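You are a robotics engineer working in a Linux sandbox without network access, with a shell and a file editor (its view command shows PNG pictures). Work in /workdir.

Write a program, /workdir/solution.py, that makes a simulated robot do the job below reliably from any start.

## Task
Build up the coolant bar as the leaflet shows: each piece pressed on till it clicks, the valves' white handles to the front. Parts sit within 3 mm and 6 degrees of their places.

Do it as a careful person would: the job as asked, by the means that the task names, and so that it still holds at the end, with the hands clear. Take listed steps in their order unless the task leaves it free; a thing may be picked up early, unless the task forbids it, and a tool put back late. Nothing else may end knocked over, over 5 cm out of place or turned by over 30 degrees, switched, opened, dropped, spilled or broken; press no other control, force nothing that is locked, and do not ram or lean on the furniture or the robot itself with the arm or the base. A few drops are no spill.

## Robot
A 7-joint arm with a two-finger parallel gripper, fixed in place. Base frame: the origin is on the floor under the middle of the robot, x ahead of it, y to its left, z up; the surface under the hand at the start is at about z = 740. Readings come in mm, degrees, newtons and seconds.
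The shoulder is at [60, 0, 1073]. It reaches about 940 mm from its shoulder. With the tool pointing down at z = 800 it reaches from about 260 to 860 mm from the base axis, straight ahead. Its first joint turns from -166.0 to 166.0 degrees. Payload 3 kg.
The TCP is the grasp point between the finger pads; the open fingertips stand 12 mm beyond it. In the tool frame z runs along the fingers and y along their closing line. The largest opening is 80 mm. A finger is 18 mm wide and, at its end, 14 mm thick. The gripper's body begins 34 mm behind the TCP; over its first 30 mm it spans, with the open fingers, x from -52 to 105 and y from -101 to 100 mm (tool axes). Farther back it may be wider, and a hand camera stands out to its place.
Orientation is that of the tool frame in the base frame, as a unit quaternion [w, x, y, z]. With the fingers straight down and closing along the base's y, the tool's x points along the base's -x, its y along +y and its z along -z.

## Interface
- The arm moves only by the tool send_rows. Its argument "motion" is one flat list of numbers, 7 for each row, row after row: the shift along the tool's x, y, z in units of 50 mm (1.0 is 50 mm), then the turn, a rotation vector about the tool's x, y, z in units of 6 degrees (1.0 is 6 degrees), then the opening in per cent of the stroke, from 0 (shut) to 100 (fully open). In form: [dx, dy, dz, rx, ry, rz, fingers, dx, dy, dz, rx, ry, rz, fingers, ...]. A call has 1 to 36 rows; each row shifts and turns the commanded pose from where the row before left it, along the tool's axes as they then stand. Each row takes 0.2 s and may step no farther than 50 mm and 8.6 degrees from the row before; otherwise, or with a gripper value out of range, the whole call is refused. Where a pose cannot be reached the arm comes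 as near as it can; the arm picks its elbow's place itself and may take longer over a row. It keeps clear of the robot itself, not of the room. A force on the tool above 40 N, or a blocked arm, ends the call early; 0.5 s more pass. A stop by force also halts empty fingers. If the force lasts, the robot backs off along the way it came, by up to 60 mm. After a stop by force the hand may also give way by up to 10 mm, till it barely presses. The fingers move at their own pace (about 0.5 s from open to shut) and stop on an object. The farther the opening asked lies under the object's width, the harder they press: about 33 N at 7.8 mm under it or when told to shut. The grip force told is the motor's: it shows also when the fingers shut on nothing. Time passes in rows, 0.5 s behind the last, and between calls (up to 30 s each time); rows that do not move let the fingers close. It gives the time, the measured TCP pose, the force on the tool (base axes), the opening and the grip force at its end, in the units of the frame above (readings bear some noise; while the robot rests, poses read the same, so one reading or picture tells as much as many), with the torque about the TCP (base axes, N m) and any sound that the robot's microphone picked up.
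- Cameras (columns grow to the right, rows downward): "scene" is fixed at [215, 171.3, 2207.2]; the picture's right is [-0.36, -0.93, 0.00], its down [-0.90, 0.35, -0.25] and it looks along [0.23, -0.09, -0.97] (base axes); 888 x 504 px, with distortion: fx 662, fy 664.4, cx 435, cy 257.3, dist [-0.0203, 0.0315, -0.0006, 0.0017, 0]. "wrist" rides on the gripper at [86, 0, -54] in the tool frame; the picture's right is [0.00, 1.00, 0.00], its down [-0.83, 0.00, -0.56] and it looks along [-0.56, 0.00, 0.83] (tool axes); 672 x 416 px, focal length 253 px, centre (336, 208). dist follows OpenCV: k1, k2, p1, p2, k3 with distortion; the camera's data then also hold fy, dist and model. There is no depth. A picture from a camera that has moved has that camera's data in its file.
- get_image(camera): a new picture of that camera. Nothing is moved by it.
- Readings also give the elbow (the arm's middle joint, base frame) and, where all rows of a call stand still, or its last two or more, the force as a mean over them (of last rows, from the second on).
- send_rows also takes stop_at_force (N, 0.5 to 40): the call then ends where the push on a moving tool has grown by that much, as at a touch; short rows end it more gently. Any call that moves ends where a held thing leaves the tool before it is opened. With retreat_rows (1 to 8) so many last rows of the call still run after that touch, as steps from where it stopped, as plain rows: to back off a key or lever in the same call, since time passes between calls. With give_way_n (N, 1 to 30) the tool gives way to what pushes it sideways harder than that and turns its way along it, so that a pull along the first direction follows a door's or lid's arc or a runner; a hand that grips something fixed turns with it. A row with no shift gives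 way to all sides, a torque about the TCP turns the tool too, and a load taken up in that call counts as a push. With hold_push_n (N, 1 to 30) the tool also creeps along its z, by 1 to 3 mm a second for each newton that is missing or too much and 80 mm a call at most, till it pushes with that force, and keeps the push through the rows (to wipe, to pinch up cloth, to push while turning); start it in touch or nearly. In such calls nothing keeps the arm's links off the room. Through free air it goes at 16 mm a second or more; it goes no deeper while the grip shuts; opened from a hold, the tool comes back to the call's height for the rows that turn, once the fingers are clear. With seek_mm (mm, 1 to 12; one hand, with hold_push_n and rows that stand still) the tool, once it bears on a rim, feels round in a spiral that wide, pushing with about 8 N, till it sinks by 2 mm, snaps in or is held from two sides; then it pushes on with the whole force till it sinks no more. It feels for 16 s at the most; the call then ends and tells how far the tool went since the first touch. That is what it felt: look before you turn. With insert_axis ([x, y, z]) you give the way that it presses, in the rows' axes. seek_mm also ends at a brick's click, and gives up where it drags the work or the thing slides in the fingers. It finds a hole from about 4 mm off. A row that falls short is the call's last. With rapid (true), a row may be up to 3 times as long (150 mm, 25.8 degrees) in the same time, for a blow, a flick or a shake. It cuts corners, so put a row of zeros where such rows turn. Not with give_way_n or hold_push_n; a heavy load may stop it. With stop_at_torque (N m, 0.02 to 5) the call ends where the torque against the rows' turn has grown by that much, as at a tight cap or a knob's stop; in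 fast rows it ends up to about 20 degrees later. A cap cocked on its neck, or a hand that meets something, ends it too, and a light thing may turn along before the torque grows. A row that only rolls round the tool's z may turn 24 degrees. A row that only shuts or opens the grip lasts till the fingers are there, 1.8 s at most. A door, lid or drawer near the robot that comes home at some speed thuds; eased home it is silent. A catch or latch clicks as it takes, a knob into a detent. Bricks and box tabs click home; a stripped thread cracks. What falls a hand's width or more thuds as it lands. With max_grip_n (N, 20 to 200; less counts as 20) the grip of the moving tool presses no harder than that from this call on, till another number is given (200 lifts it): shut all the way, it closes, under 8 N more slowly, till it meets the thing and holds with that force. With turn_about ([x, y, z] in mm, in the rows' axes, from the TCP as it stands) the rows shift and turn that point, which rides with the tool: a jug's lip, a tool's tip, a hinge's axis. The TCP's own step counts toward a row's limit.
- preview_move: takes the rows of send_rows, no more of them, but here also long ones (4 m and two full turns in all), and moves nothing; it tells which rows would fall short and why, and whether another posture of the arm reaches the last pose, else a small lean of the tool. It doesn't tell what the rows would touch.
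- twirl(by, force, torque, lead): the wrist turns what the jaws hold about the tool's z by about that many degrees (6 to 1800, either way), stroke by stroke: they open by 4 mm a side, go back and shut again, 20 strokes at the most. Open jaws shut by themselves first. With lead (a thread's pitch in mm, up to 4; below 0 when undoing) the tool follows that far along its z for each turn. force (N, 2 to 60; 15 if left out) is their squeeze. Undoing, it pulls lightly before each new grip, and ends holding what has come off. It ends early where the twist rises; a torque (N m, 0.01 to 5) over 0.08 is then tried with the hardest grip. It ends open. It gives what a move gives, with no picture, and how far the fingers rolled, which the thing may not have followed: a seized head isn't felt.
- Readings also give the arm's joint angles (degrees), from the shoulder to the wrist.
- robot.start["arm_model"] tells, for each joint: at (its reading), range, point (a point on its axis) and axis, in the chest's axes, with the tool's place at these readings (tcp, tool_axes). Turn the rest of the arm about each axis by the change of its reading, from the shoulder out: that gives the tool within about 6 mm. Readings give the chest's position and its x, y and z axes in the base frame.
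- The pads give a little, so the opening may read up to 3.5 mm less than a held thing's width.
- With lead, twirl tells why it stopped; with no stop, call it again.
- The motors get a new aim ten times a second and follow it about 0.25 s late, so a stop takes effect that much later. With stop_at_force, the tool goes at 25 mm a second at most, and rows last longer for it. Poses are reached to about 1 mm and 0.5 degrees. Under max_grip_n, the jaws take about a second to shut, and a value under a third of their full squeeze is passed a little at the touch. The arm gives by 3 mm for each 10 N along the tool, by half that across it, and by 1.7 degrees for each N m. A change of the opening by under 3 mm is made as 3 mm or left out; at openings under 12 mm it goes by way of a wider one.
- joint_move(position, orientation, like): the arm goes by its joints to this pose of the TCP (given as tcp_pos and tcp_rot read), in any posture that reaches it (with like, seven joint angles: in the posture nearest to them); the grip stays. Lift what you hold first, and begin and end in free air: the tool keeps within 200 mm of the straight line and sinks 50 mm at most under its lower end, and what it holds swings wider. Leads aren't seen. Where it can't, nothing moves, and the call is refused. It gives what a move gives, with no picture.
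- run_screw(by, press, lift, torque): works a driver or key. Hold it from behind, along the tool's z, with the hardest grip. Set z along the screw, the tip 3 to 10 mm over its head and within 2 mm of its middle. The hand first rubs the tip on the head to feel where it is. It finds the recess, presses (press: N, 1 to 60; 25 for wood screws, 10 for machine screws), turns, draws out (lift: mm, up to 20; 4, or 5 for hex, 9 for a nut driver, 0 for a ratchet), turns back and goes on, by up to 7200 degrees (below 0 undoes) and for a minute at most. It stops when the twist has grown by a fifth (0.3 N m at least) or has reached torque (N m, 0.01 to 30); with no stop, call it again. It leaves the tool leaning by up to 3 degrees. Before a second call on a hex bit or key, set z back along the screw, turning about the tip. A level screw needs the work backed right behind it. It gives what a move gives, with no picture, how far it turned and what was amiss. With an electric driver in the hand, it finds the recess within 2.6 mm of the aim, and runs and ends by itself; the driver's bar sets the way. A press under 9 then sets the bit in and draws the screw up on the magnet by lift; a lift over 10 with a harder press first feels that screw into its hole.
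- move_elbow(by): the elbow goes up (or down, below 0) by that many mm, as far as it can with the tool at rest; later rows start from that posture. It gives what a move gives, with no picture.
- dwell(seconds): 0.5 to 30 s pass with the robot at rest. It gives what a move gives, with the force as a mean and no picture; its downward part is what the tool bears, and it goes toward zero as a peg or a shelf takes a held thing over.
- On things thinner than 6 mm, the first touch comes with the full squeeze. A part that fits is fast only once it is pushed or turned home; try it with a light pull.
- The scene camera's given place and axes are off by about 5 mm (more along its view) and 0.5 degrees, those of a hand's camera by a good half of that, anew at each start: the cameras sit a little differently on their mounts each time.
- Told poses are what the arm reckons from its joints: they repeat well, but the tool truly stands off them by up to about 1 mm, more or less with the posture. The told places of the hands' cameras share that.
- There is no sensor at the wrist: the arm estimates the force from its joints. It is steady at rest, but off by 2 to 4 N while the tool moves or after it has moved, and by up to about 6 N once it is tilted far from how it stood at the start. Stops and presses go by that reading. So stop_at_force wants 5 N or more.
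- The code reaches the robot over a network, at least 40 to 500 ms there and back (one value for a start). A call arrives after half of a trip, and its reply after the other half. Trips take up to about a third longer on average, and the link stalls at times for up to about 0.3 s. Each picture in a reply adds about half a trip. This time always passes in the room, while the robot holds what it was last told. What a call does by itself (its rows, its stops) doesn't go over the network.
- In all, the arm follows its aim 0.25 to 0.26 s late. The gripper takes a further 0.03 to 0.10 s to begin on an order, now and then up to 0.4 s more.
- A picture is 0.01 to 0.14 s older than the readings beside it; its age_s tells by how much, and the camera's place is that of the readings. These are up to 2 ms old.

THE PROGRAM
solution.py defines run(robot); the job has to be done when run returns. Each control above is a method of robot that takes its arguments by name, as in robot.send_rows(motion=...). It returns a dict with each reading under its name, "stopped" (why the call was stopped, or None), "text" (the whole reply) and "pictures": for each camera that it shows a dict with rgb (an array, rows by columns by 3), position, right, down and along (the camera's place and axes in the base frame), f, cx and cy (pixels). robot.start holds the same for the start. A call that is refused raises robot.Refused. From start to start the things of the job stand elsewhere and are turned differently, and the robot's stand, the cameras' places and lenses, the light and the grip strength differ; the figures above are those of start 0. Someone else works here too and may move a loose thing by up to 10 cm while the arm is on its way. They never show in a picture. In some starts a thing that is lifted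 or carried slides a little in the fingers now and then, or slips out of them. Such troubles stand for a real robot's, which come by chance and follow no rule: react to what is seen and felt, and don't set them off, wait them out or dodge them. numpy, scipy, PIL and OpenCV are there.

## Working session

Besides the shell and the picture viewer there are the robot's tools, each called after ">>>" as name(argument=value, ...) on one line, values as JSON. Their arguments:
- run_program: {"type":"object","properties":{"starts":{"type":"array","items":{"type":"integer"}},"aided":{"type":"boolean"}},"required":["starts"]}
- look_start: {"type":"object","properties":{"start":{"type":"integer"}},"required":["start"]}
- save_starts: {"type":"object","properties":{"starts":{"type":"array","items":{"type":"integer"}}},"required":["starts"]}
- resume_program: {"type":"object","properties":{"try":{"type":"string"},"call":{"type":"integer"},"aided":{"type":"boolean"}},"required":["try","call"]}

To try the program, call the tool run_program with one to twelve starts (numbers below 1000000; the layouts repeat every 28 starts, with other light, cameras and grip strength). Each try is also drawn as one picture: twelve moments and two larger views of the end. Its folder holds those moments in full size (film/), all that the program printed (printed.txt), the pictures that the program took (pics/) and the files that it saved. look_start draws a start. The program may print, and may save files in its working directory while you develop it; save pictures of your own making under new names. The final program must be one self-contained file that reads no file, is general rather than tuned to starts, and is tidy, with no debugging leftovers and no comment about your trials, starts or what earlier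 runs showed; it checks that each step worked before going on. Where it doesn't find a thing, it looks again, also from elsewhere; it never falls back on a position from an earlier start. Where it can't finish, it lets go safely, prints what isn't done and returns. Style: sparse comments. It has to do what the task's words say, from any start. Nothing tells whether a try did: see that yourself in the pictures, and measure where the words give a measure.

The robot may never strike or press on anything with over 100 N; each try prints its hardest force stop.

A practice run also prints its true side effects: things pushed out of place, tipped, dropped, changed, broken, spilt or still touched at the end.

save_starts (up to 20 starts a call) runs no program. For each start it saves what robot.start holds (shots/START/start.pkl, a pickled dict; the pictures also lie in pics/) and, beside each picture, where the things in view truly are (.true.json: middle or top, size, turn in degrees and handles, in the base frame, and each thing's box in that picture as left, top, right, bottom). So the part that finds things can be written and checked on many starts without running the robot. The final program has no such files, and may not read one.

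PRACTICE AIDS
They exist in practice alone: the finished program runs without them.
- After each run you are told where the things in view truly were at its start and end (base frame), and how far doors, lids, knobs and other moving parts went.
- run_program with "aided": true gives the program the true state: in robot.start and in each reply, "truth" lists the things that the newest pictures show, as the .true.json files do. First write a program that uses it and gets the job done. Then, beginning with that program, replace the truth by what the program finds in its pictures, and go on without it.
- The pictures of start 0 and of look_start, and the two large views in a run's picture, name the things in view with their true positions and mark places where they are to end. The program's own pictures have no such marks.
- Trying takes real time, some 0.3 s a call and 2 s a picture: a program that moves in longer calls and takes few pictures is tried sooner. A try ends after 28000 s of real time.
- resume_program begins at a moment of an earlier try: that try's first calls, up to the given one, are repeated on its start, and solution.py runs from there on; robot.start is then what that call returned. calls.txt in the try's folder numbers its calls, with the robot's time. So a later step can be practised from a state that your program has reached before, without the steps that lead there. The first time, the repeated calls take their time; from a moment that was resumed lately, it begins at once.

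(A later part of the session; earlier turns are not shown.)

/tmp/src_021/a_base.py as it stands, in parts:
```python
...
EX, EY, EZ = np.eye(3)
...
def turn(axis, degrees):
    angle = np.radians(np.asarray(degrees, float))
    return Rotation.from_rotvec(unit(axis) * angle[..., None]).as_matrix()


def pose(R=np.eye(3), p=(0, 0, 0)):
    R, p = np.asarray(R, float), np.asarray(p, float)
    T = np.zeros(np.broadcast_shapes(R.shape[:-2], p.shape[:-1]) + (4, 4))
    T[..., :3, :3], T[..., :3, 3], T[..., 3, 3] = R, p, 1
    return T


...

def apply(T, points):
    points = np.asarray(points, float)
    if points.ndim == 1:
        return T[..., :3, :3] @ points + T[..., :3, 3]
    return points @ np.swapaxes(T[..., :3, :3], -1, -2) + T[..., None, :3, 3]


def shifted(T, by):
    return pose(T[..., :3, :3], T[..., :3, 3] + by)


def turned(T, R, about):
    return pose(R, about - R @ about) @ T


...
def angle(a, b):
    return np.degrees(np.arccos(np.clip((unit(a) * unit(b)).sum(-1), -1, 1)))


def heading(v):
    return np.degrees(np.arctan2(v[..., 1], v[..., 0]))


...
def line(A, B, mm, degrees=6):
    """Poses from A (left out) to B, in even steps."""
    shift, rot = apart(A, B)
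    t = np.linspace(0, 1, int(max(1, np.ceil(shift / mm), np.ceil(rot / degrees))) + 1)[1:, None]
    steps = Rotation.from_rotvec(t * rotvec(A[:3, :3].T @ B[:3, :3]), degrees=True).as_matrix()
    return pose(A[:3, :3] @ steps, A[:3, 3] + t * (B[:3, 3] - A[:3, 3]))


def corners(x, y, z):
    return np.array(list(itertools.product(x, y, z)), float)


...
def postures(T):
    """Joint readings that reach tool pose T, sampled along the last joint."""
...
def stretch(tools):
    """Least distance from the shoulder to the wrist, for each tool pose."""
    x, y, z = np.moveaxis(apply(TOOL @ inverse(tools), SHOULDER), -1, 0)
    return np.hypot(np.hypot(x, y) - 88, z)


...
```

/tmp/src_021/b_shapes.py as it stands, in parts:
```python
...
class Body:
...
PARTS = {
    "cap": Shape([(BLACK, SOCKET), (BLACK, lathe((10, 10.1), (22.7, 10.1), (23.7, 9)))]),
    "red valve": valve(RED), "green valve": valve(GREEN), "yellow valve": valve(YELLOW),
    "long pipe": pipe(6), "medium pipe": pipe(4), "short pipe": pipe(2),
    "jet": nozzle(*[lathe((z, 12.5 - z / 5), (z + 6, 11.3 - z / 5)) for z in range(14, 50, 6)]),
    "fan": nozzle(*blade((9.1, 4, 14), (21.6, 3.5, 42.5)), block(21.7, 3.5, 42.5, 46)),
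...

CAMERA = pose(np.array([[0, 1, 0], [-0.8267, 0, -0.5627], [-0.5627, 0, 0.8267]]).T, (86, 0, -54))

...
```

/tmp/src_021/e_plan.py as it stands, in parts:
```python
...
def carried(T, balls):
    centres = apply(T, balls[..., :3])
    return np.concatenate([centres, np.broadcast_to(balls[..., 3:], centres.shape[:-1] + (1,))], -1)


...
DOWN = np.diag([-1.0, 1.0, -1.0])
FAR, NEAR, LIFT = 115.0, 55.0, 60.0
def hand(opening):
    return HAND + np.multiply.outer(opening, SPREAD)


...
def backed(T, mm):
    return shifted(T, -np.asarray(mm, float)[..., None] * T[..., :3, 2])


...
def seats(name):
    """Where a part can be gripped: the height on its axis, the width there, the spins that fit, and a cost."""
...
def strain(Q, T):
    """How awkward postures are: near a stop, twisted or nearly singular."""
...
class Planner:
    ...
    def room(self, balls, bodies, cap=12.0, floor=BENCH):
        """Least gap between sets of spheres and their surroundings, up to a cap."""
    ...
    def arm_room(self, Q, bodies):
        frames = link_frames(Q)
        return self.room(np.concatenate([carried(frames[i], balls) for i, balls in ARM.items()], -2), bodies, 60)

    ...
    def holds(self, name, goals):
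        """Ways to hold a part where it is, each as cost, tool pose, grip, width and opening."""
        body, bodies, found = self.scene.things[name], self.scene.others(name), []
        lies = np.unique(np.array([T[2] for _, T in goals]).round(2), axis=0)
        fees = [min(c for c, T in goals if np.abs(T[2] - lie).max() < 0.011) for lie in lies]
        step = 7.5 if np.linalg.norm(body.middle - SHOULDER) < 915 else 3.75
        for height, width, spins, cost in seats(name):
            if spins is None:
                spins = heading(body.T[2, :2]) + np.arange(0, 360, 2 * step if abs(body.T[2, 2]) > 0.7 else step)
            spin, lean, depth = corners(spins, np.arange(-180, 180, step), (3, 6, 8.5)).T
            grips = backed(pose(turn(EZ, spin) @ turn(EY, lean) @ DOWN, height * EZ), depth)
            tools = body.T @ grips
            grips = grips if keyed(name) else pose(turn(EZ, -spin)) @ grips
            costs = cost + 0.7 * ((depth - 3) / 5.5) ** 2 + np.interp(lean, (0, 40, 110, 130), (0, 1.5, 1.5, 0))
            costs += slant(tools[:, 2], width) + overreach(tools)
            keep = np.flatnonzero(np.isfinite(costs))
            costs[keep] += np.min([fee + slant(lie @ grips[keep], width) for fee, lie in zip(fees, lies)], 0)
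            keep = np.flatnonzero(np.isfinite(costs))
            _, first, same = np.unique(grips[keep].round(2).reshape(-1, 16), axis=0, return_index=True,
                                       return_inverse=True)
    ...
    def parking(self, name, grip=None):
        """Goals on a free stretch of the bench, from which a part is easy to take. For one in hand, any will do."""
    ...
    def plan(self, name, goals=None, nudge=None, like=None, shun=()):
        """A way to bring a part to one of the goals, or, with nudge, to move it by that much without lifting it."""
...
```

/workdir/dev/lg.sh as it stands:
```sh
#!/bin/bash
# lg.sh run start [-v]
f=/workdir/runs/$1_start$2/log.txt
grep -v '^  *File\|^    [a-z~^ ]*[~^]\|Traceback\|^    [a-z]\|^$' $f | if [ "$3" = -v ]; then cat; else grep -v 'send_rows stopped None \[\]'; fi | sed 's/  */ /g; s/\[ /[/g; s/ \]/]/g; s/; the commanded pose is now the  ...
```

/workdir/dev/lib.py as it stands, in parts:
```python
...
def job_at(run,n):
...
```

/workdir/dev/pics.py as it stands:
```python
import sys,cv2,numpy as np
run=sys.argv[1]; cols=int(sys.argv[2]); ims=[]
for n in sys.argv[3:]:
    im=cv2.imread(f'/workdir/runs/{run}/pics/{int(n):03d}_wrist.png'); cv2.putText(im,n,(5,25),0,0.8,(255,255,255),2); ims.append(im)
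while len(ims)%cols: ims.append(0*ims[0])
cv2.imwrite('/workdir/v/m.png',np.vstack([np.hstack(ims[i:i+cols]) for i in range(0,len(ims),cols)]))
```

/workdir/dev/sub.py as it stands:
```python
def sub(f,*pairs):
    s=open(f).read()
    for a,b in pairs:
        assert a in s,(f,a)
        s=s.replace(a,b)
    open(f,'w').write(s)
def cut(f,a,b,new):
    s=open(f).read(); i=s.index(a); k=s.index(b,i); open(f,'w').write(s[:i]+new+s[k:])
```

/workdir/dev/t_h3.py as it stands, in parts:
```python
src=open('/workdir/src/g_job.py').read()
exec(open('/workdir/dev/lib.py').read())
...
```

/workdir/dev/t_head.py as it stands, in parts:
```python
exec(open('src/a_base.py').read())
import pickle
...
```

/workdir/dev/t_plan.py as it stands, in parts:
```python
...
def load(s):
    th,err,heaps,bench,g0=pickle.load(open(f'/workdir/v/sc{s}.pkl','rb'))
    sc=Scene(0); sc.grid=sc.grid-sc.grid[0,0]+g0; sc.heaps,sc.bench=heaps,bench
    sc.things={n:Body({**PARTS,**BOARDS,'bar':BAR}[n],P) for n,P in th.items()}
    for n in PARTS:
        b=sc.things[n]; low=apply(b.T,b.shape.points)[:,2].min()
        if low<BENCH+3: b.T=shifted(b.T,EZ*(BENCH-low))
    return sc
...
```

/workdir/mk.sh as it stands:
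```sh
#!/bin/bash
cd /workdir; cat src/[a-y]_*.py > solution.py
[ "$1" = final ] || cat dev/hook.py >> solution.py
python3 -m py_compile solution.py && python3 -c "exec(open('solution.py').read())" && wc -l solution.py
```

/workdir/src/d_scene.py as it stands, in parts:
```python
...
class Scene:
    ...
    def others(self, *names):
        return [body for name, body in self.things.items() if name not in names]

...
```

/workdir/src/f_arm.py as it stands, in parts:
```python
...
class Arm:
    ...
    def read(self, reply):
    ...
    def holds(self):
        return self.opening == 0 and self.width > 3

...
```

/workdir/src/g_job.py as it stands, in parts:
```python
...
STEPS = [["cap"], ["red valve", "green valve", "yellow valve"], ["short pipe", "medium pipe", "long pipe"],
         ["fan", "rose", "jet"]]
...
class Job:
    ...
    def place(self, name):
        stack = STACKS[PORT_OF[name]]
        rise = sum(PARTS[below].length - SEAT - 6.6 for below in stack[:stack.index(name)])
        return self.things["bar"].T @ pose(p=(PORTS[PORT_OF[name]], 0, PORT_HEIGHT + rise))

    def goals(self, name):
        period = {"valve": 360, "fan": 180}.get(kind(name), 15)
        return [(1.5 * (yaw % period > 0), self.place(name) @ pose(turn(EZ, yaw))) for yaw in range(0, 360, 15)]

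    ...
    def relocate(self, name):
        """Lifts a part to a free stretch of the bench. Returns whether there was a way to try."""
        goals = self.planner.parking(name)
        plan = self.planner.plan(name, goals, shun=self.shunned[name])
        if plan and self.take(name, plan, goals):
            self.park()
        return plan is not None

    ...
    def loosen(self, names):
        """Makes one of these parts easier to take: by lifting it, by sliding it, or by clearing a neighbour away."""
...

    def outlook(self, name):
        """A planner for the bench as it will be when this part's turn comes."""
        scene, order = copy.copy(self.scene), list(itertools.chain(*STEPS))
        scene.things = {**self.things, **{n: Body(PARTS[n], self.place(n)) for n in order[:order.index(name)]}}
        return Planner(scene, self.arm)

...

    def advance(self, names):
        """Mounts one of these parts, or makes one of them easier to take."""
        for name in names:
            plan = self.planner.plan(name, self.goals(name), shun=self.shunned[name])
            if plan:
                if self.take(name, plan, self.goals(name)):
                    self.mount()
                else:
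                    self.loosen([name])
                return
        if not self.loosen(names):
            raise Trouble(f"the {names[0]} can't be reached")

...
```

```bash
cd /workdir && dev/lg.sh 025 24 | grep -n -E "short|shove|push|loosen|relocate" | cut -c1-200 | head -50; cat src/c_vision.py | sed -n 55,220p
```

```text
8: 83 c44 plan -> short pipe None 1s
9: 83 c44 relocate short pipe
10: 83 c44 plan -> short pipe None 1s
11: 83 c44 plan -> short pipe None 1s
12: 83 c44 loosen ['short pipe']
13: 83 c44 relocate short pipe
14: 83 c44 plan -> short pipe None 1s
15: 83 c44 push short pipe
16: 83 c44 shove -> None
17: 83 c44 push short pipe
18: 83 c44 shove -> top True open 0 [867.3 301.3 785.7] to [834.4 332.1 782.7] tilt 25 1s
20: 122 c52 shove -> top True open 0 [867.2 301.4 786.2] to [834.6 332.3 783.2] tilt 25 1s
24: 178 c97 plan -> short pipe None 1s
25: 178 c97 relocate short pipe
26: 178 c97 plan -> short pipe None 1s
27: 178 c97 plan -> short pipe None 1s
28: 178 c97 loosen ['short pipe']
29: 178 c97 relocate short pipe
30: 178 c97 plan -> short pipe None 1s
31: 178 c97 push short pipe
32: 178 c97 shove -> None
33: 178 c97 push short pipe
34: 178 c97 shove -> top True open 0 [863.5 298.5 787.8] to [834.8 333.2 784.8] tilt 36 1s
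36: 218 c106 shove -> top True open 0 [863.7 298.6 788.2] to [835. 333.2 785.2] tilt 36 0s
40: 275 c152 plan -> short pipe None 0s
41: 275 c152 relocate short pipe
42: 275 c152 plan -> short pipe None 0s
43: 275 c152 plan -> short pipe None 1s
44: 275 c152 loosen ['short pipe']
45: 275 c152 relocate short pipe
46: 275 c152 plan -> short pipe None 1s
47: 275 c152 push short pipe
48: 275 c152 shove -> None
49: 275 c152 push short pipe
50: 275 c152 shove -> top True open 80 [821.6 348.5 781.8] to [792.9 383.2 778.8] tilt 15 1s
52: 312 c158 shove -> top True open 80 [821. 348.5 782.6] to [792.3 383.2 779.6] tilt 15 1s
56: 365 c201 plan -> short pipe None 0s
57: 365 c201 relocate short pipe
58: 365 c201 plan -> short pipe None 0s
59: 365 c201 plan -> short pipe None 0s
60: 365 c201 loosen ['short pipe']
61: 365 c201 relocate short pipe
62: 365 c201 plan -> short pipe None 1s
63: 365 c201 push short pipe
64: 365 c201 shove -> None
65: 365 c201 push short pipe
66: 365 c201 shove -> top True open 0 [862.9 297.7 787.6] to [834.2 332.3 784.6] tilt 36 0s
68: 405 c210 shove -> top True open 0 [863. 297.5 788.2] to [834.3 332.1 785.2] tilt 36 0s
72: 461 c256 plan -> short pipe None 1s
73: 461 c256 relocate short pipe

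    def __init__(self, picture, width, lens):
        self.lens, self.width, self.shift = lens, width, np.zeros(3)
        axes = np.array([picture[key] for key in ("right", "down", "along")]).T
        self.told = pose(Rotation.from_matrix(axes).as_matrix(), picture["position"])
        self.f, self.centre = picture["f"], np.array([picture["cx"], picture["cy"]]) - 0.5
        self.rgb = cv2.GaussianBlur(picture["rgb"].astype(np.float32), (0, 0), 0.6)
        self.colours = lens.classify(picture["rgb"])
        self.update()
        self.mask_hand()

    @property
    def tool(self):
        return shifted(self.told @ inverse(CAMERA), self.shift)

    def mask_hand(self):
        hand = self.paint([apply(self.tool, V) for V in fingers(self.width)])
        self.labels = np.where(grown(hand, 4 if self.lens.error.any() else 12), UNSEEN, self.colours).astype(np.uint8)
        self.labels[-14:] = UNSEEN

    def update(self):
        self.T = shifted(self.told @ twist(self.lens.error), self.shift)
        self.eye = self.T[:3, 3]
        self.matrix = np.diag([self.f, self.f, 1]) @ inverse(self.T)[:3]

    def project(self, points):
        P = self.matrix[:, :3] @ points.reshape(-1, 3).T + self.matrix[:, 3:]
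        uv = P[:2] / np.maximum(P[2], 1.0) + self.centre[:, None]
        return cv2.transpose(uv).reshape(points.shape[:-1] + (2,))

    def shows(self, point, margin=0):
        uv = self.project(point)
        return ((uv > -margin) & (uv < np.array(self.colours.shape[::-1]) + margin)).all(-1)

    def at(self, points):
        """Colour classes where these points fall."""
        return sample(self.labels, self.project(points), False)

    def paint(self, pieces):
        ahead = [X for X in pieces if ((X - self.eye) @ self.T[:3, 2]).max() > 20]
        return paint(np.zeros(self.colours.shape, np.uint8), [self.project(X) for X in ahead]) > 0

    def silhouette(self, body, colour=None):
        return self.paint([apply(body.T, V) for c, V in body.shape.pieces if colour in (None, c)])

    def clutter(self, point, span, colours, others):
        """Where, round a point, other things stand before it or have one of these colours."""
        pieces, ray = [], unit(point - self.eye)
        for other in others:
            shape = other.shape
            offsets = apply(other.T, shape.centres) - self.eye
            along = offsets @ ray
            aside = np.linalg.norm(offsets - along[:, None] * ray, axis=1) - np.linalg.norm(shape.halves, axis=1)
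            close = aside < (span + 15) * along / np.linalg.norm(point - self.eye)
            if close.any():
                seen, eye = apply(inverse(other.T), np.array([point, self.eye]))
                nearest = np.clip(seen, shape.centres - shape.halves, shape.centres + shape.halves)
                hides = (((eye - nearest) * (seen - nearest)).sum(1) <= 0) | np.isin(shape.colours, colours)
                pieces += [apply(other.T, shape.pieces[i][1]) for i in np.flatnonzero(close & hides)]
        return self.paint(pieces)


def outline(view, body):
    """Points along a body's outline: place, pixel, outward normal and colour."""
    shape = body.shape
    X = apply(body.T, shape.points)
    uv, depth = view.project(X).astype(np.float32), (X - view.eye) @ view.T[:3, 2]
    drawn = [(c, s) for c, s in zip(shape.colours, shape.slices) if c != OTHER and depth[s].min() > 15]
    if not drawn:
        return X[:0], uv[:0], uv[:0], shape.colours[:0]
    hulls = [cv2.convexHull(uv[s], returnPoints=False)[:, 0] + s.start for _, s in drawn]
    sizes = np.array([len(hull) for hull in hulls])
    firsts = np.cumsum(sizes) - sizes
    tails = np.concatenate(hulls)
    heads = np.roll(tails, -1)
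    heads[firsts + sizes - 1] = tails[firsts]
    steps = uv[heads] - uv[tails]
    normals = unit(steps[:, ::-1] * (1, -1))
    lengths = np.hypot(*steps.T)
    run = np.cumsum(lengths)
    along = np.arange(0.5, run[-1], max(2.0, run[-1] / 500))
    side = np.searchsorted(run, along)
    t = ((run[side] - along) / lengths[side])[:, None]
    places, pixels = (A[tails[side]] * t + A[heads[side]] * (1 - t) for A in (X, uv))
    piece = np.searchsorted(firsts, side, "right") - 1
    colours, depths = np.array([c for c, _ in drawn]), np.array([depth[s].mean() for _, s in drawn])
    beyond = normals @ (pixels + normals[side]).T - (uv[tails] * normals).sum(1)[:, None]
    covers = (colours[:, None] == colours[piece]) | (depths[:, None] < depths[piece])
    keep = ~(covers & ~np.logical_or.reduceat(beyond > 0, firsts)).any(0)
    return places[keep], pixels[keep], normals[side][keep], colours[piece][keep]


def edges(view, body, reach, hidden):
    """Outline points, how their pixels move with them, and how far outside them the picture's edge lies."""
    X, uv, normals, colours = outline(view, body)
    if not len(X):
        return X, X, np.zeros(0)
    offsets = np.arange(-reach - 4, reach + 4.1, 0.5)
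    rays = uv[:, None] + offsets[:, None] * normals[:, None]
    labels = np.where(sample(hidden.view(np.uint8), rays, False), UNSEEN, sample(view.labels, rays, False))
    seen = (labels[:, np.abs(offsets) <= 2] != UNSEEN).all(1)
    X, rays, normals, labels, colours = X[seen], rays[seen], normals[seen], labels[seen], colours[seen]
    if not len(X):
        return X, X, np.zeros(0)
    inside = labels == colours[:, None]
    window = np.r_[np.full(6, 1 / 6), np.zeros(9)]
    outside = np.where(inside, 0.4 * (labels == WHITE), labels != UNSEEN)
    likely = np.minimum(ndimage.correlate1d(inside * 1.0, window, axis=1),
                        ndimage.correlate1d(outside, window[::-1], axis=1))
    rgb = np.sqrt(sample(view.rgb, rays) + 4)
    slope = np.linalg.norm(np.gradient(rgb, axis=1), axis=-1)
    crest = slope >= ndimage.maximum_filter1d(slope, 3, axis=1)
    score = crest * (likely > 0.3) * np.sqrt(slope * likely) * (1 - 0.4 * (offsets / (reach + 0.5)) ** 2)
    best = 8 + score[:, 8:-8].argmax(1)
    index = np.arange(len(X))
    near = slope[index[:, None], best[:, None] + np.arange(-3, 4)]
    near = np.maximum(near - 0.6 * near[:, 3:4], 0) + 1e-9
    miss = np.where(score[index, best] > 0.25, offsets[best] + 0.5 * near @ np.arange(-3, 4) / near.sum(1), np.nan)
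    P = (X - view.eye) @ view.T[:3, :3]
    gain = np.column_stack([normals, -(normals * P[:, :2]).sum(1) / P[:, 2]]) * view.f / P[:, 2:]
    return X, gain @ view.T[:3, :3].T, miss


def adjust(views, joints, others=(), reaches=(6, 4, 3, 2, 2), wobble=0.0, calibrate=False):
    """Fits outlines to the pictures, and returns for each body the share of its outline that lies on an edge.

    A joint is a list of bodies, a frame, and how far they may shift and turn together in that frame.
    With wobble the views may shift, and with calibrate the camera's seat is fitted too.
    """
    lens, first = views[0].lens, 6 + 3 * len(views)
    spread = np.concatenate([np.array([3, 3, 4, 0.4, 0.4, 0.4]) * calibrate, np.full(first - 6, wobble)]
                            + [s for _, _, s in joints]) + 1e-5
    x = np.zeros(len(spread))
    if calibrate:
        x[:6] = lens.error
    if wobble:
        x[6:first] = np.concatenate([view.shift for view in views])
    begun = {body: body.T for bodies, _, _ in joints for body in bodies}
    movers = {body: [k for k, joint in enumerate(joints) if body in joint[0]] for body in begun}
    pairs = [(i, body, view.clutter(body.middle, body.shape.span, [body.shape.colour], set(others) - {body}))
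             for body in begun for i, view in enumerate(views) if view.shows(body.middle, 150)]
    for reach in reaches:
        H, g = np.diag(spread ** -2), -x / spread ** 2
        counts = {body: np.zeros(2) for body in begun}
        for i, body, hidden in pairs:
            X, gain, miss = edges(views[i], body, reach, hidden)
            counts[body] += (np.abs(miss) < 1.2).sum(), len(miss)
            X, gain, miss = (a[np.isfinite(miss)] for a in (X, gain, miss))
            J = np.hstack([-levers(X, gain, views[i].T), -gain] + [levers(X, gain, joints[k][1]) for k in movers[body]])
            weight = 1 / (1 + (miss / (0.35 * reach)) ** 2)
            used = np.concatenate([np.r_[:6, 6 + 3 * i:9 + 3 * i]] + [first + 6 * k + np.r_[:6] for k in movers[body]])
            swell, total = J.T @ weight, weight.sum() + 2  # blur and glare move a whole outline in or out
            H[np.ix_(used, used)] += J.T @ (J * weight[:, None]) - np.outer(swell, swell) / total
            g[used] += J.T @ (miss * weight) - swell * (miss @ weight) / total
        x += np.linalg.solve(H, g)
        if calibrate:
            lens.error = x[:6].copy()
        for i, view in enumerate(views):
            if wobble:
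                view.shift = x[6 + 3 * i:9 + 3 * i].copy()
            view.update()
        moves = [frame @ twist(move) @ inverse(frame) for (_, frame, _), move in zip(joints, x[first:].reshape(-1, 6))]
        for body, T in begun.items():
            for k in reversed(movers[body]):
                T = moves[k] @ T
            body.T = T
```

```bash
cd /workdir && python3 dev/pics.py 024_start24 3 1755 1761 1764 1820 1825 1873 1877 1927 1933
```

```text
(no output)
```

View /workdir/v/m.png

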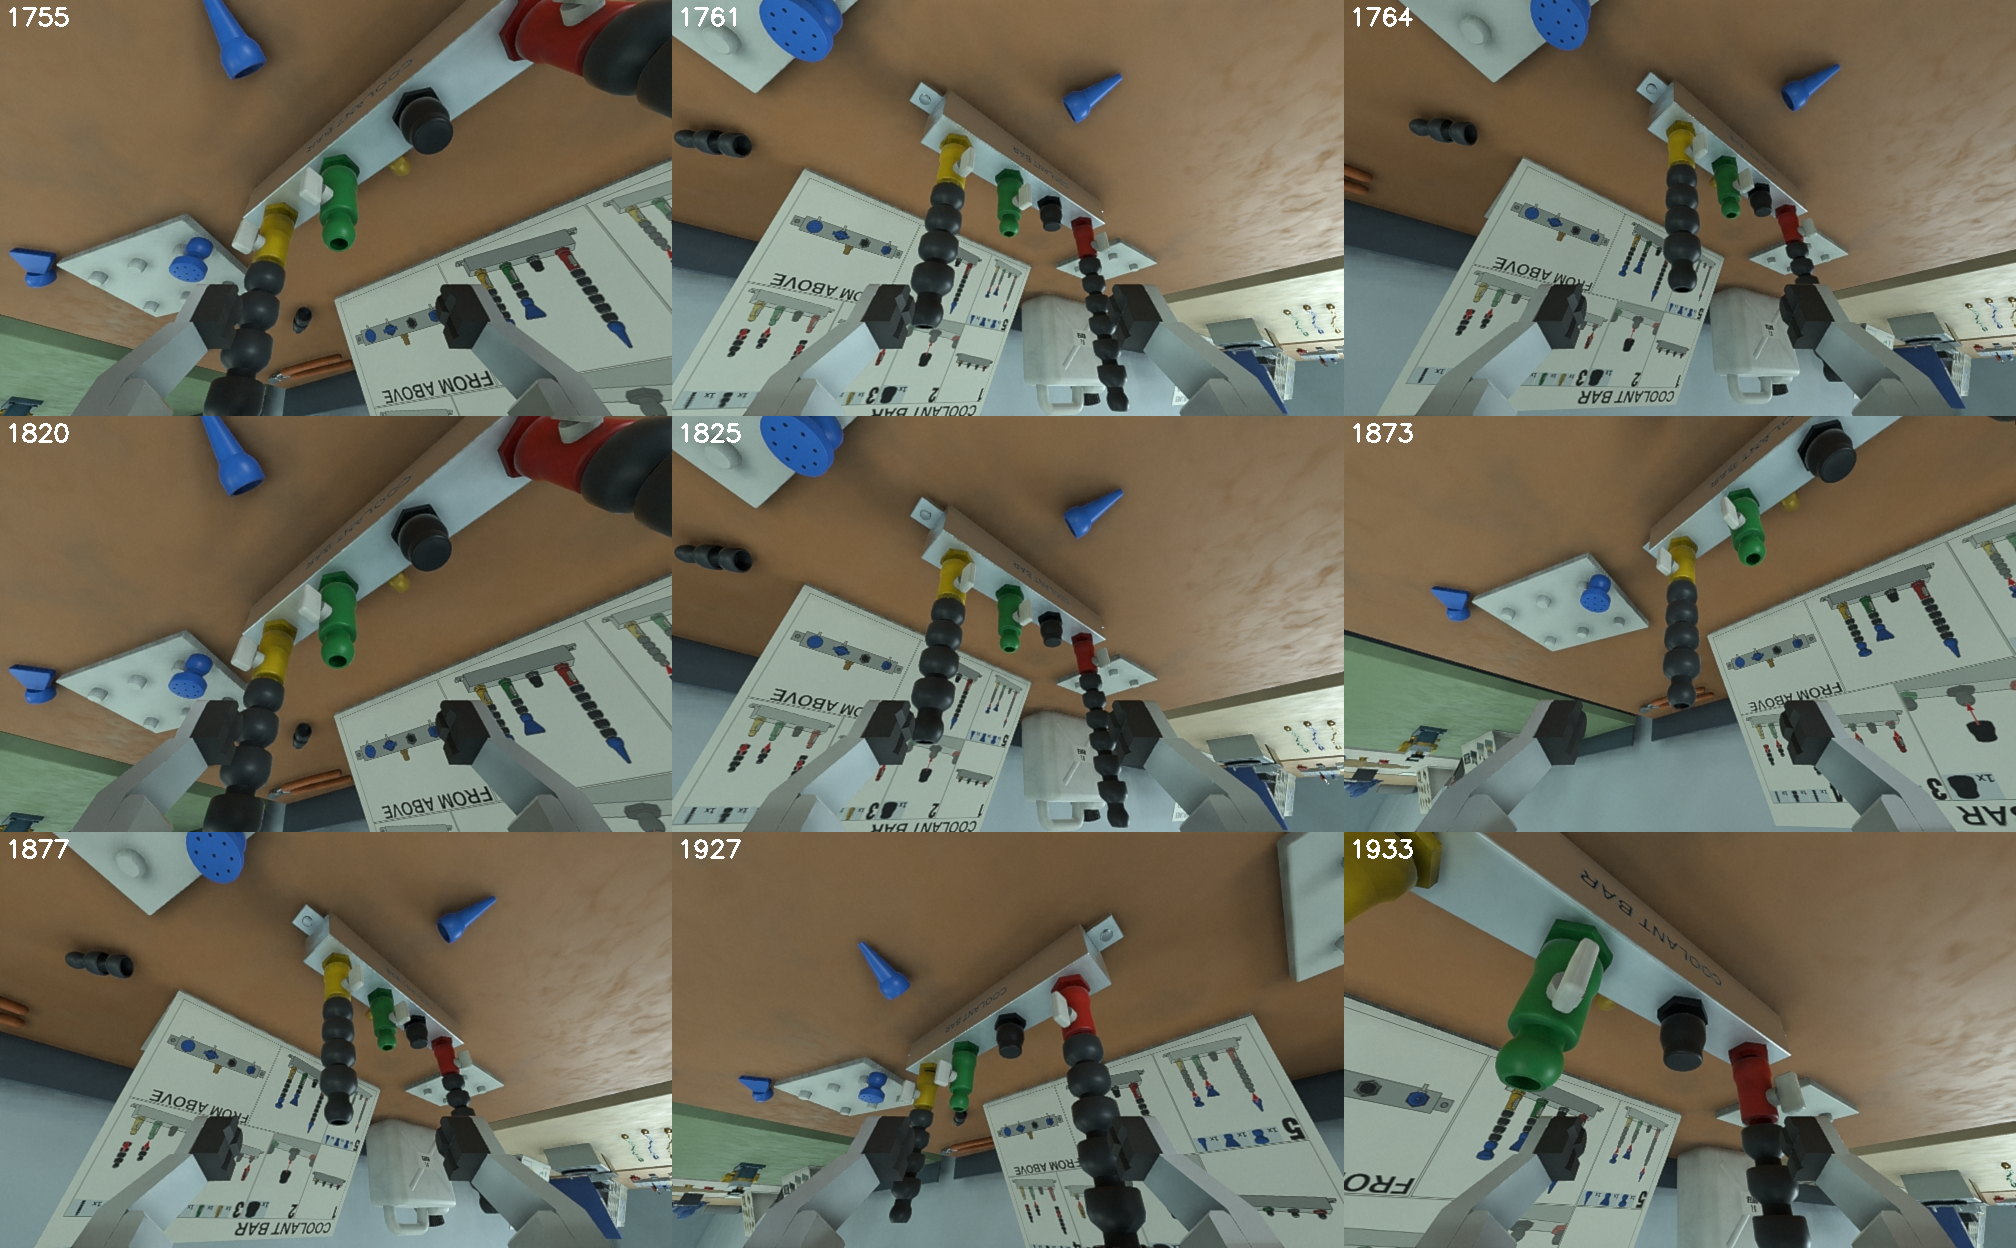

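```bash
cd /workdir && sed -n 220,250p src/c_vision.py; OMP_NUM_THREADS=1 python3 - <<'E'
import glob,pickle,numpy as np
for r in ['025_start24']+[f'023_start{s}' for s in range(61,73)]:
    fs=sorted(glob.glob(f'runs/{r}/v*.pkl')); worst={}
    for f in fs[::2]+fs[-1:]:
        d=pickle.load(open(f,'rb'))
        for n,T in d['things'].items():
            e=np.abs(T[:3,:3].T@T[:3,:3]-np.eye(3)).max(); worst[n]=max(worst.get(n,0),e)
    print(r,{n:f'{e:.0e}' for n,e in worst.items() if e>1e-9})
E
```

```text
            body.T = T
    return [on / max(seen, 25) for on, seen in counts.values()]


def levers(X, gain, frame):
    return np.hstack([gain @ frame[:3, :3], np.radians(np.cross(X - frame[:3, 3], gain) @ frame[:3, :3])])


def free(body, mm=8, degrees=20):
    return [body], pose(p=body.middle), np.repeat([mm, degrees], 3)


def flat(body, lift=0.3):
    return [body], pose(p=body.T[:3, 3]), np.array([8, 8, lift, 0, 0, 8])
025_start24 {}
023_start61 {'yellow valve': '1e-04', 'jet': '1e-04'}
023_start62 {'green valve': '9e-08', 'yellow valve': '2e-08', 'fan': '1e-04'}
023_start63 {'green valve': '6e-08', 'yellow valve': '2e-09', 'jet': '5e-04', 'fan': '1e-04', 'cap': '1e-04'}
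023_start64 {'jet': '1e-04', 'fan': '1e-04'}
023_start65 {'red valve': '1e-09', 'rose': '1e-04', 'short pipe': '1e-04', 'fan': '1e-04'}
023_start66 {'yellow valve': '1e-05'}
023_start67 {'rose': '1e-04'}
023_start68 {'red valve': '6e-06', 'green valve': '6e-04', 'yellow valve': '3e-08', 'jet': '1e-03'}
023_start69 {'yellow valve': '2e-07'}
023_start70 {'red valve': '7e-09', 'jet': '1e-04'}
023_start71 {'red valve': '2e-09', 'jet': '1e-04'}
023_start72 {'red valve': '8e-09', 'green valve': '1e-06', 'yellow valve': '4e-06', 'jet': '1e-04', 'medium pipe': '1e-04'}
```

```bash
cd /workdir && cp -r src dev/src_024 && OMP_NUM_THREADS=1 python3 - <<'E'
exec(open('dev/sub.py').read())
sub('src/a_base.py',('''def apply(T, points):''','''def rigid(T):
    """A pose freed of rounding errors, which would grow from one fit to the next."""
    return pose(Rotation.from_matrix(T[:3, :3]).as_matrix(), T[:3, 3])


def apply(T, points):'''))
sub('src/b_shapes.py',('CAMERA = pose(np.array([[0, 1, 0], [-0.8267, 0, -0.5627], [-0.5627, 0, 0.8267]]).T, (86, 0, -54))',
 'CAMERA = rigid(pose(np.array([[0, 1, 0], [-0.8267, 0, -0.5627], [-0.5627, 0, 0.8267]]).T, (86, 0, -54)))'))
sub('src/c_vision.py',('self.told = pose(Rotation.from_matrix(axes).as_matrix(), picture["position"])','self.told = rigid(pose(axes, picture["position"]))'),
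 ('''                T = moves[k] @ T
            body.T = T''','''                T = moves[k] @ T
            body.T = rigid(T)'''))
sub('src/e_plan.py',('''        for height, width, spins, cost in seats(name):
            if spins is None:
                spins = heading(body.T[2, :2]) + np.arange(0, 360, 2 * step if abs(body.T[2, 2]) > 0.7 else step)
            spin, lean, depth = corners(spins, np.arange(-180, 180, step), (3, 6, 8.5)).T
            grips = backed(pose(turn(EZ, spin) @ turn(EY, lean) @ DOWN, height * EZ), depth)
''','''        ways = [(*seat, np.arange(-180, 180, step), 0) for seat in seats(name)]
        if body.shape.length < 62:  # end to end, for one that lies crosswise at the edge of reach
            ways.append((body.shape.length / 2, body.shape.length, None, 8, (-90, 90), 90))
        for height, width, spins, cost, leans, roll in ways:
            if spins is None:
                spins = heading(body.T[2, :2]) + np.arange(0, 360, 2 * step if abs(body.T[2, 2]) > 0.7 else step)
            spin, lean, depth = corners(spins, leans, (3, 6, 8.5)).T
            grips = backed(pose(turn(EZ, spin) @ turn(EY, lean) @ DOWN @ turn(EZ, roll), height * EZ), depth)
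'''))
E
cat > dev/t_far.py <<'E'
exec(open('/workdir/dev/lib.py').read())
j,v,d=job_at('025_start24',11)
print({n:b.middle for n,b in j.things.items()})
for name in ['short pipe']:
    t=time.time(); p=j.planner.plan(name,j.goals(name)); print('direct',p and p.cost,time.time()-t)
    t=time.time(); p=j.planner.plan(name,j.planner.parking(name)); print('park',p and (p.cost,p.start.cost,p.end.cost,p.width,p.opening,angle(p.start.T[:3,2],-EZ),p.start.T[:3,3],p.end.T[:3,3],angle(p.end.T[:3,2],-EZ),p.start.back),time.time()-t)
E
OMP_NUM_THREADS=1 python3 dev/t_far.py
```

```text
{'bar': array([562.3, 419.2, 771.1]), 'pipe board': array([780.6, 184.6, 751.3]), 'valve board': array([400.2, 704.3, 751.9]), 'red valve': array([399.9, 759.5, 780.5]), 'green valve': array([331.3, 510.6, 752.4]), 'yellow valve': array([455.4, 708.5, 779.7]), 'jet': array([505.6, 324.1, 749.6]), 'fan': array([761.7,  36.3, 751.2]), 'rose': array([706.6, 251.8, 770.5]), 'cap': array([294.7, 572.7, 752.4]), 'long pipe': array([816.9, 201.8, 821.8]), 'medium pipe': array([705.1, 397.5, 752.6]), 'short pipe': array([869.3, 304.7, 752.2])}
direct None 0.6368720531463623
park None 0.779437780380249
```

```bash
cd /workdir && cat > dev/t_far.py <<'E'
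exec(open('/workdir/dev/lib.py').read())
j,v,d=job_at('025_start24',11)
def show(name):
    goals=j.planner.parking(name); h=j.planner.holds(name,goals); print('holds',len(h),sorted({(round(x[3]),round(angle(x[1][:3,2],-EZ))) for x in h}))
    t=time.time(); p=j.planner.plan(name,goals); print('park',p and (p.cost,p.start.cost,p.end.cost,p.width,p.opening,angle(p.start.T[:3,2],-EZ),p.start.T[:3,3],p.end.T[:3,3],angle(p.end.T[:3,2],-EZ),p.start.back),time.time()-t)
    return h
h=show('short pipe')
part=j.things['short pipe']; bodies=j.scene.others('short pipe')
for c,T,g,w,o in sorted(h,key=lambda x:x[0])[:10]:
    backs, ups = line(T, backed(T, FAR), 12), line(T, shifted(T, LIFT * EZ), 12)
    Q=postures(T)
    print(round(c,1),w,o,round(angle(T[:3,2],-EZ)),T[:3,0],round(stretch(T)),j.planner.room(carried(backs, hand(o)), bodies + [part]).min().round(1),len(Q),len(Q) and strain(Q,T).min().round(1),len(Q) and j.planner.arm_room(Q,bodies).max().round())
del j.things['long pipe']; show('short pipe')
E
OMP_NUM_THREADS=1 python3 dev/t_far.py
```

```text
holds 0 []
park None 0.5873615741729736
holds 18 [(55, 26), (55, 30), (55, 34), (55, 38), (55, 41)]
park (np.float64(17.462658333991932), np.float64(3.6123620594221695), np.float64(0.6082579295776562), np.float64(54.800000000000004), np.float64(65.80000000000001), np.float64(41.257750660383074), array([865.4, 300.7, 758.6]), array([380.9, 352.8, 761.1]), np.float64(0.0), array([23.7, 50.9, -5.7, 83.7, 73.2, 20.7, 89.9])) 1.7370529174804688
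```

```bash
cd /workdir && OMP_NUM_THREADS=1 python3 - <<'E'
exec(open('dev/sub.py').read())
cut('src/g_job.py','    def outlook(self, name):','    def advance(self, names):','''    def outlook(self, name, last=False):
        """A planner for the bench as it will be when this part's turn comes, or when it is the last of its step."""
        scene, order = copy.copy(self.scene), [n for step in STEPS for n in sorted(step, key={name: last}.__contains__)]
        scene.things = {**self.things, **{n: Body(PARTS[n], self.place(n)) for n in order[:order.index(name)]}}
        return Planner(scene, self.arm)

    def clear_ahead(self, name):
        """Moves a part now if the stacks would later stand in the way of taking it."""
        plan, later = self.outlook(name).plan(name, self.goals(name)), self.outlook(name, last=True)
        if self.shifts[name] < 12 and (plan is None or plan.cost > 14 and self.shifts[name] < 2):
            self.shifts[name] += 1
            if self.relocate(name) or not (plan or later.plan(name, later.parking(name))) and self.loosen([name]):
                return
        self.judged[name] = self.things[name].middle

''')
sub('src/g_job.py',('''        scene, order = copy.copy(self.scene), [n for step in STEPS for n in sorted(step, key={name: last}.__contains__)]
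''','''        order = [n for step in STEPS for n in sorted(step, key=lambda n: last and n == name)]
        scene = copy.copy(self.scene)
'''))
E
cat > dev/t_far.py <<'E'
exec(open('/workdir/dev/lib.py').read())
j,v,d=job_at('025_start24',11)
name='short pipe'; T0=j.things[name].T
rng=np.random.default_rng(1)
for k in range(10):
    j.things[name].T=turned(shifted(T0,np.r_[rng.normal(0,3,2),0]*(k>0)),turn(EZ,rng.normal(0,4)*(k>0)),j.things[name].middle)
    later=j.outlook(name,True)
    t=time.time(); p=later.plan(name,later.parking(name)); print(j.things[name].middle,p and (round(p.cost,1),round(p.start.cost,1),round(p.width),round(angle(p.start.T[:3,2],-EZ)),round(stretch(p.start.T)),p.start.back),round(time.time()-t,1))
E
OMP_NUM_THREADS=1 python3 dev/t_far.py
```

```text
[869.3 304.7 752.2] (np.float64(17.5), np.float64(3.7), 55, 41, 697, array([ -22. ,   66.7,   45.7,   86.6,  -48.9,   10.7, -190.5])) 1.9
[865.3 307.3 752.2] (np.float64(17.1), np.float64(3.3), 55, 38, 698, array([ -22.3,   67.5,   48.8,   84.3,  -49.9,   18.1, -191.8])) 2.3
[867.7 306.5 752.2] (np.float64(17.4), np.float64(3.6), 55, 41, 697, array([25.2, 51.1, -8.2, 83.4, 74.9, 23.1, 88.4])) 1.7
[870.2 304.9 752.2] (np.float64(17.4), np.float64(3.4), 55, 41, 699, array([24.8, 51.5, -8.4, 82.6, 74.4, 24.1, 88.3])) 0.8
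[867.1 304.3 752.2] (np.float64(16.5), np.float64(2.8), 55, 38, 697, array([ -18.1,   62.9,   41.9,   86.1,  -44.4,   13.5, -188.6])) 1.1
[871.1 304.7 752.2] (np.float64(17.5), np.float64(3.6), 55, 41, 698, array([ -19.5,   64.6,   42.4,   87.1,  -44.3,    8.7, -191.2])) 1.0
[866.9 303.9 752.2] (np.float64(17.1), np.float64(3.2), 55, 30, 708, array([ -16.3,   64.5,   45.3,   78.7,  -43.8,   27.6, -191.5])) 1.6
[868.1 308.6 752.2] (np.float64(17.3), np.float64(3.3), 55, 41, 699, array([ 26.7,  51.9, -11.5,  82.1,  76.2,  27. ,  86.8])) 1.0
[861.  299.1 752.2] (np.float64(16.1), np.float64(2.6), 55, 30, 700, array([ -18.5,   64.4,   47. ,   80.9,  -47.8,   27.5, -188.2])) 0.4
[867.9 305.4 752.2] (np.float64(17.4), np.float64(3.6), 55, 41, 696, array([ 27. ,  51.2, -10.5,  83.5,  77. ,  23.7,  88.2])) 1.9
```

```bash
cd /workdir && ./mk.sh
```

```text
2228 solution.py
```

>>> run_program(starts=[24,52,80], aided=true)

```text
start 24: the program ran to its end; ended at 1095 s after 736 calls; force stops 0; side effects: none; picture: runs/026_start24/film.png
truly, at the start (base frame, mm): blanking cap middle [294.0, 574.0, 752.0], turned -115.0 degrees; red valve middle [394.0, 755.0, 781.0], turned -43.0 degrees; green valve middle [337.0, 517.0, 750.0], turned 31.0 degrees; yellow valve middle [451.0, 703.0, 781.0], turned -31.0 degrees; long jointed pipe middle [817.0, 203.0, 823.0], turned -65.0 degrees; short jointed pipe middle [869.0, 306.0, 753.0], turned -43.0 degrees; medium jointed pipe middle [705.0, 399.0, 753.0], turned -91.0 degrees; jet nozzle middle [506.0, 326.0, 749.0], turned -133.0 degrees; fan nozzle middle [762.0, 37.0, 750.0], turned -102.0 degrees; rose nozzle middle [707.0, 253.0, 771.0], turned -103.0 degrees; valve board middle [400.0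, 706.0, 751.0], turned -43.0 degrees
truly, at the end (base frame, mm): blanking cap middle [539.0, 444.0, 803.0], turned 54.0 degrees; red valve middle [488.0, 484.0, 820.0], turned -44.0 degrees; green valve middle [580.0, 392.0, 819.0], turned -43.0 degrees; yellow valve middle [625.0, 346.0, 819.0], turned -44.0 degrees; long jointed pipe middle [493.0, 490.0, 907.0], turned 88.0 degrees; short jointed pipe middle [586.0, 398.0, 863.0], turned -147.0 degrees; medium jointed pipe middle [631.0, 352.0, 885.0], turned -83.0 degrees; jet nozzle middle [494.0, 490.0, 990.0], turned -39.0 degrees; fan nozzle middle [585.0, 398.0, 902.0], turned 137.0 degrees; rose nozzle middle [631.0, 352.0, 940.0], turned -166.0 degrees
The coolant bar is built.
t 1094.7 mounted 10

start 52: the program ran to its end; ended at 1040 s after 735 calls; force stops 0; side effects: none; picture: runs/026_start52/film.png
truly, at the start (base frame, mm): blanking cap middle [294.0, 574.0, 752.0], turned -115.0 degrees; red valve middle [394.0, 755.0, 781.0], turned -43.0 degrees; green valve middle [337.0, 517.0, 750.0], turned 31.0 degrees; yellow valve middle [451.0, 703.0, 781.0], turned -31.0 degrees; long jointed pipe middle [817.0, 203.0, 823.0], turned -65.0 degrees; short jointed pipe middle [869.0, 306.0, 753.0], turned -43.0 degrees; medium jointed pipe middle [705.0, 399.0, 753.0], turned -91.0 degrees; jet nozzle middle [506.0, 326.0, 749.0], turned -133.0 degrees; fan nozzle middle [762.0, 37.0, 750.0], turned -102.0 degrees; rose nozzle middle [707.0, 253.0, 771.0], turned -103.0 degrees
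truly, at the end (base frame, mm): blanking cap middle [539.0, 444.0, 803.0], turned 168.0 degrees; red valve middle [488.0, 484.0, 819.0], turned -44.0 degrees; green valve middle [579.0, 392.0, 819.0], turned -45.0 degrees; yellow valve middle [626.0, 346.0, 819.0], turned -44.0 degrees; long jointed pipe middle [493.0, 490.0, 906.0], turned -143.0 degrees; short jointed pipe middle [585.0, 397.0, 863.0], turned -146.0 degrees; medium jointed pipe middle [631.0, 351.0, 885.0], turned -83.0 degrees; jet nozzle middle [493.0, 490.0, 989.0], turned -37.0 degrees; fan nozzle middle [585.0, 397.0, 902.0], turned 135.0 degrees; rose nozzle middle [631.0, 351.0, 940.0], turned -115.0 degrees
The coolant bar is built.
t 1040.2 mounted 10

start 80: the program ran to its end; ended at 1265 s after 739 calls; force stops 0; side effects: none; picture: runs/026_start80/film.png
truly, at the start (base frame, mm): blanking cap middle [294.0, 574.0, 752.0], turned -115.0 degrees; red valve middle [394.0, 755.0, 781.0], turned -43.0 degrees; green valve middle [337.0, 517.0, 750.0], turned 31.0 degrees; yellow valve middle [451.0, 703.0, 781.0], turned -31.0 degrees; long jointed pipe middle [817.0, 203.0, 823.0], turned -65.0 degrees; short jointed pipe middle [869.0, 306.0, 753.0], turned -43.0 degrees; medium jointed pipe middle [705.0, 399.0, 753.0], turned -91.0 degrees; jet nozzle middle [506.0, 326.0, 749.0], turned -133.0 degrees; fan nozzle middle [762.0, 37.0, 750.0], turned -102.0 degrees; rose nozzle middle [707.0, 253.0, 771.0], turned -103.0 degrees
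truly, at the end (base frame, mm): blanking cap middle [539.0, 444.0, 803.0], turned 61.0 degrees; red valve middle [488.0, 484.0, 819.0], turned -45.0 degrees; green valve middle [580.0, 392.0, 820.0], turned -45.0 degrees; yellow valve middle [626.0, 346.0, 819.0], turned -44.0 degrees; long jointed pipe middle [493.0, 489.0, 906.0], turned 88.0 degrees; short jointed pipe middle [586.0, 398.0, 863.0], turned -146.0 degrees; medium jointed pipe middle [631.0, 352.0, 885.0], turned -83.0 degrees; jet nozzle middle [494.0, 489.0, 989.0], turned -82.0 degrees; fan nozzle middle [586.0, 398.0, 902.0], turned 135.0 degrees; rose nozzle middle [631.0, 352.0, 940.0], turned 156.0 degrees
The coolant bar is built.
t 1264.7 mounted 10
```

```bash
cd /workdir; for s in 24 52 80; do echo == $s; dev/lg.sh 026 $s | awk '/loosen/{f=1} f&&n<16{print; n++}' | cut -c1-190; done
```

```text
== 24
 692 c456 loosen ['short pipe']
 692 c456 relocate short pipe
 692 c456 plan -> short pipe c16.6(2.6,0.8) lean-45 z27 w55/66 tilt41 1s
 692 c456 take short pipe
 704 c464 watch -> v73 err [0.7 -1. -0.4] tilt 90.0/90
 704 c464 plan -> short pipe c14.4(2.3,1.1) lean-45 z27 w55/66 tilt41 2s
 713 c469 close_on -> w 54.8 F [0. -3.8 0.5]
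 715 c470 park 
 726 c477 in_hand -> v74 sh0.80 moved [0.6 0.1 -0.1] [0. 0.1 -0.1] err [0.8 -1.7 0.4] tilt 90.1/90
 731 c478 send_rows stopped stopped in row 21: the force on the tool changed by as much as was asked; the commanded pose now lies on the row's line, as far along as the tool got [] [381.2 35
 736 c481 plan -> short pipe c6.4(1.6,2.0) lean-53 z33 w25/36 tilt38 3s
 736 c481 plan -> short pipe c6.4(1.6,2.0) lean-53 z33 w25/36 tilt38 3s
 736 c481 take short pipe
 752 c490 watch -> v76 err [0.3 -1.2 -0.4] tilt 90.0/90
 752 c490 plan -> short pipe c4.4(1.3,2.2) lean-53 z33 w25/36 tilt37 2s
 762 c496 close_on -> w 24.6 F [-0.6 -2.5 1.5]
== 52
 630 c434 loosen ['short pipe']
 630 c434 relocate short pipe
 630 c434 plan -> short pipe c16.5(2.9,0.5) lean-45 z27 w55/66 tilt41 1s
 630 c434 take short pipe
 644 c443 watch -> v70 err [-0.2 0.8 -0.3] tilt 90.0/90
 644 c443 plan -> short pipe c14.4(2.3,1.1) lean-45 z27 w55/66 tilt41 2s
 652 c449 close_on -> w 54.8 F [1.2 -0.3 -1.2]
 654 c450 park 
 664 c457 in_hand -> v71 sh0.81 moved [-0.2 -0.2 0.] [-0.1 -0.1 0.1] err [0.4 -1.2 -0.1] tilt 89.8/90
 670 c458 send_rows stopped stopped in row 20: the force on the tool changed by as much as was asked; the commanded pose now lies on the row's line, as far along as the tool got [] [378.8 35
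 674 c461 plan -> short pipe c6.4(1.6,2.0) lean-53 z33 w25/36 tilt38 3s
 674 c461 plan -> short pipe c6.4(1.6,2.0) lean-53 z33 w25/36 tilt38 3s
 674 c461 take short pipe
 689 c470 watch -> v73 err [0.3 0.2 -0.3] tilt 90.0/90
 689 c470 plan -> short pipe c4.3(1.2,2.2) lean-53 z33 w25/36 tilt37 1s
 696 c474 close_on -> w 24.6 F [-0.6 -1.1 -0.2]
== 80
 816 c464 loosen ['short pipe']
 816 c464 relocate short pipe
 816 c464 plan -> short pipe c16.7(2.7,0.8) lean-45 z27 w55/66 tilt41 1s
 816 c464 take short pipe
 830 c472 watch -> v75 err [0.1 1. -0.3] tilt 90.0/90
 830 c472 plan -> short pipe c14.4(2.3,1.1) lean-45 z27 w55/66 tilt41 2s
 841 c478 close_on -> w 54.9 F [0.3 0.5 -0.2]
 843 c479 park 
 854 c485 in_hand -> v76 sh0.95 moved [0.4 0.2 0.1] [-0.3 -0.3 0.2] err [-0.4 0.8 -0.1] tilt 89.6/90
 860 c486 send_rows stopped stopped in row 20: the force on the tool changed by as much as was asked; the commanded pose now lies on the row's line, as far along as the tool got [] [380.2 35
 865 c489 plan -> short pipe c6.5(1.6,2.0) lean-53 z33 w25/36 tilt38 3s
 865 c489 plan -> short pipe c6.5(1.6,2.0) lean-53 z33 w25/36 tilt38 3s
 865 c489 take short pipe
 884 c498 watch -> v78 err [-0.9 1. -0.3] tilt 90.0/90
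 884 c498 plan -> short pipe c4.3(1.3,2.2) lean-53 z33 w25/36 tilt37 1s
 893 c504 close_on -> w 24.5 F [-0.3 1.7 0.]
```

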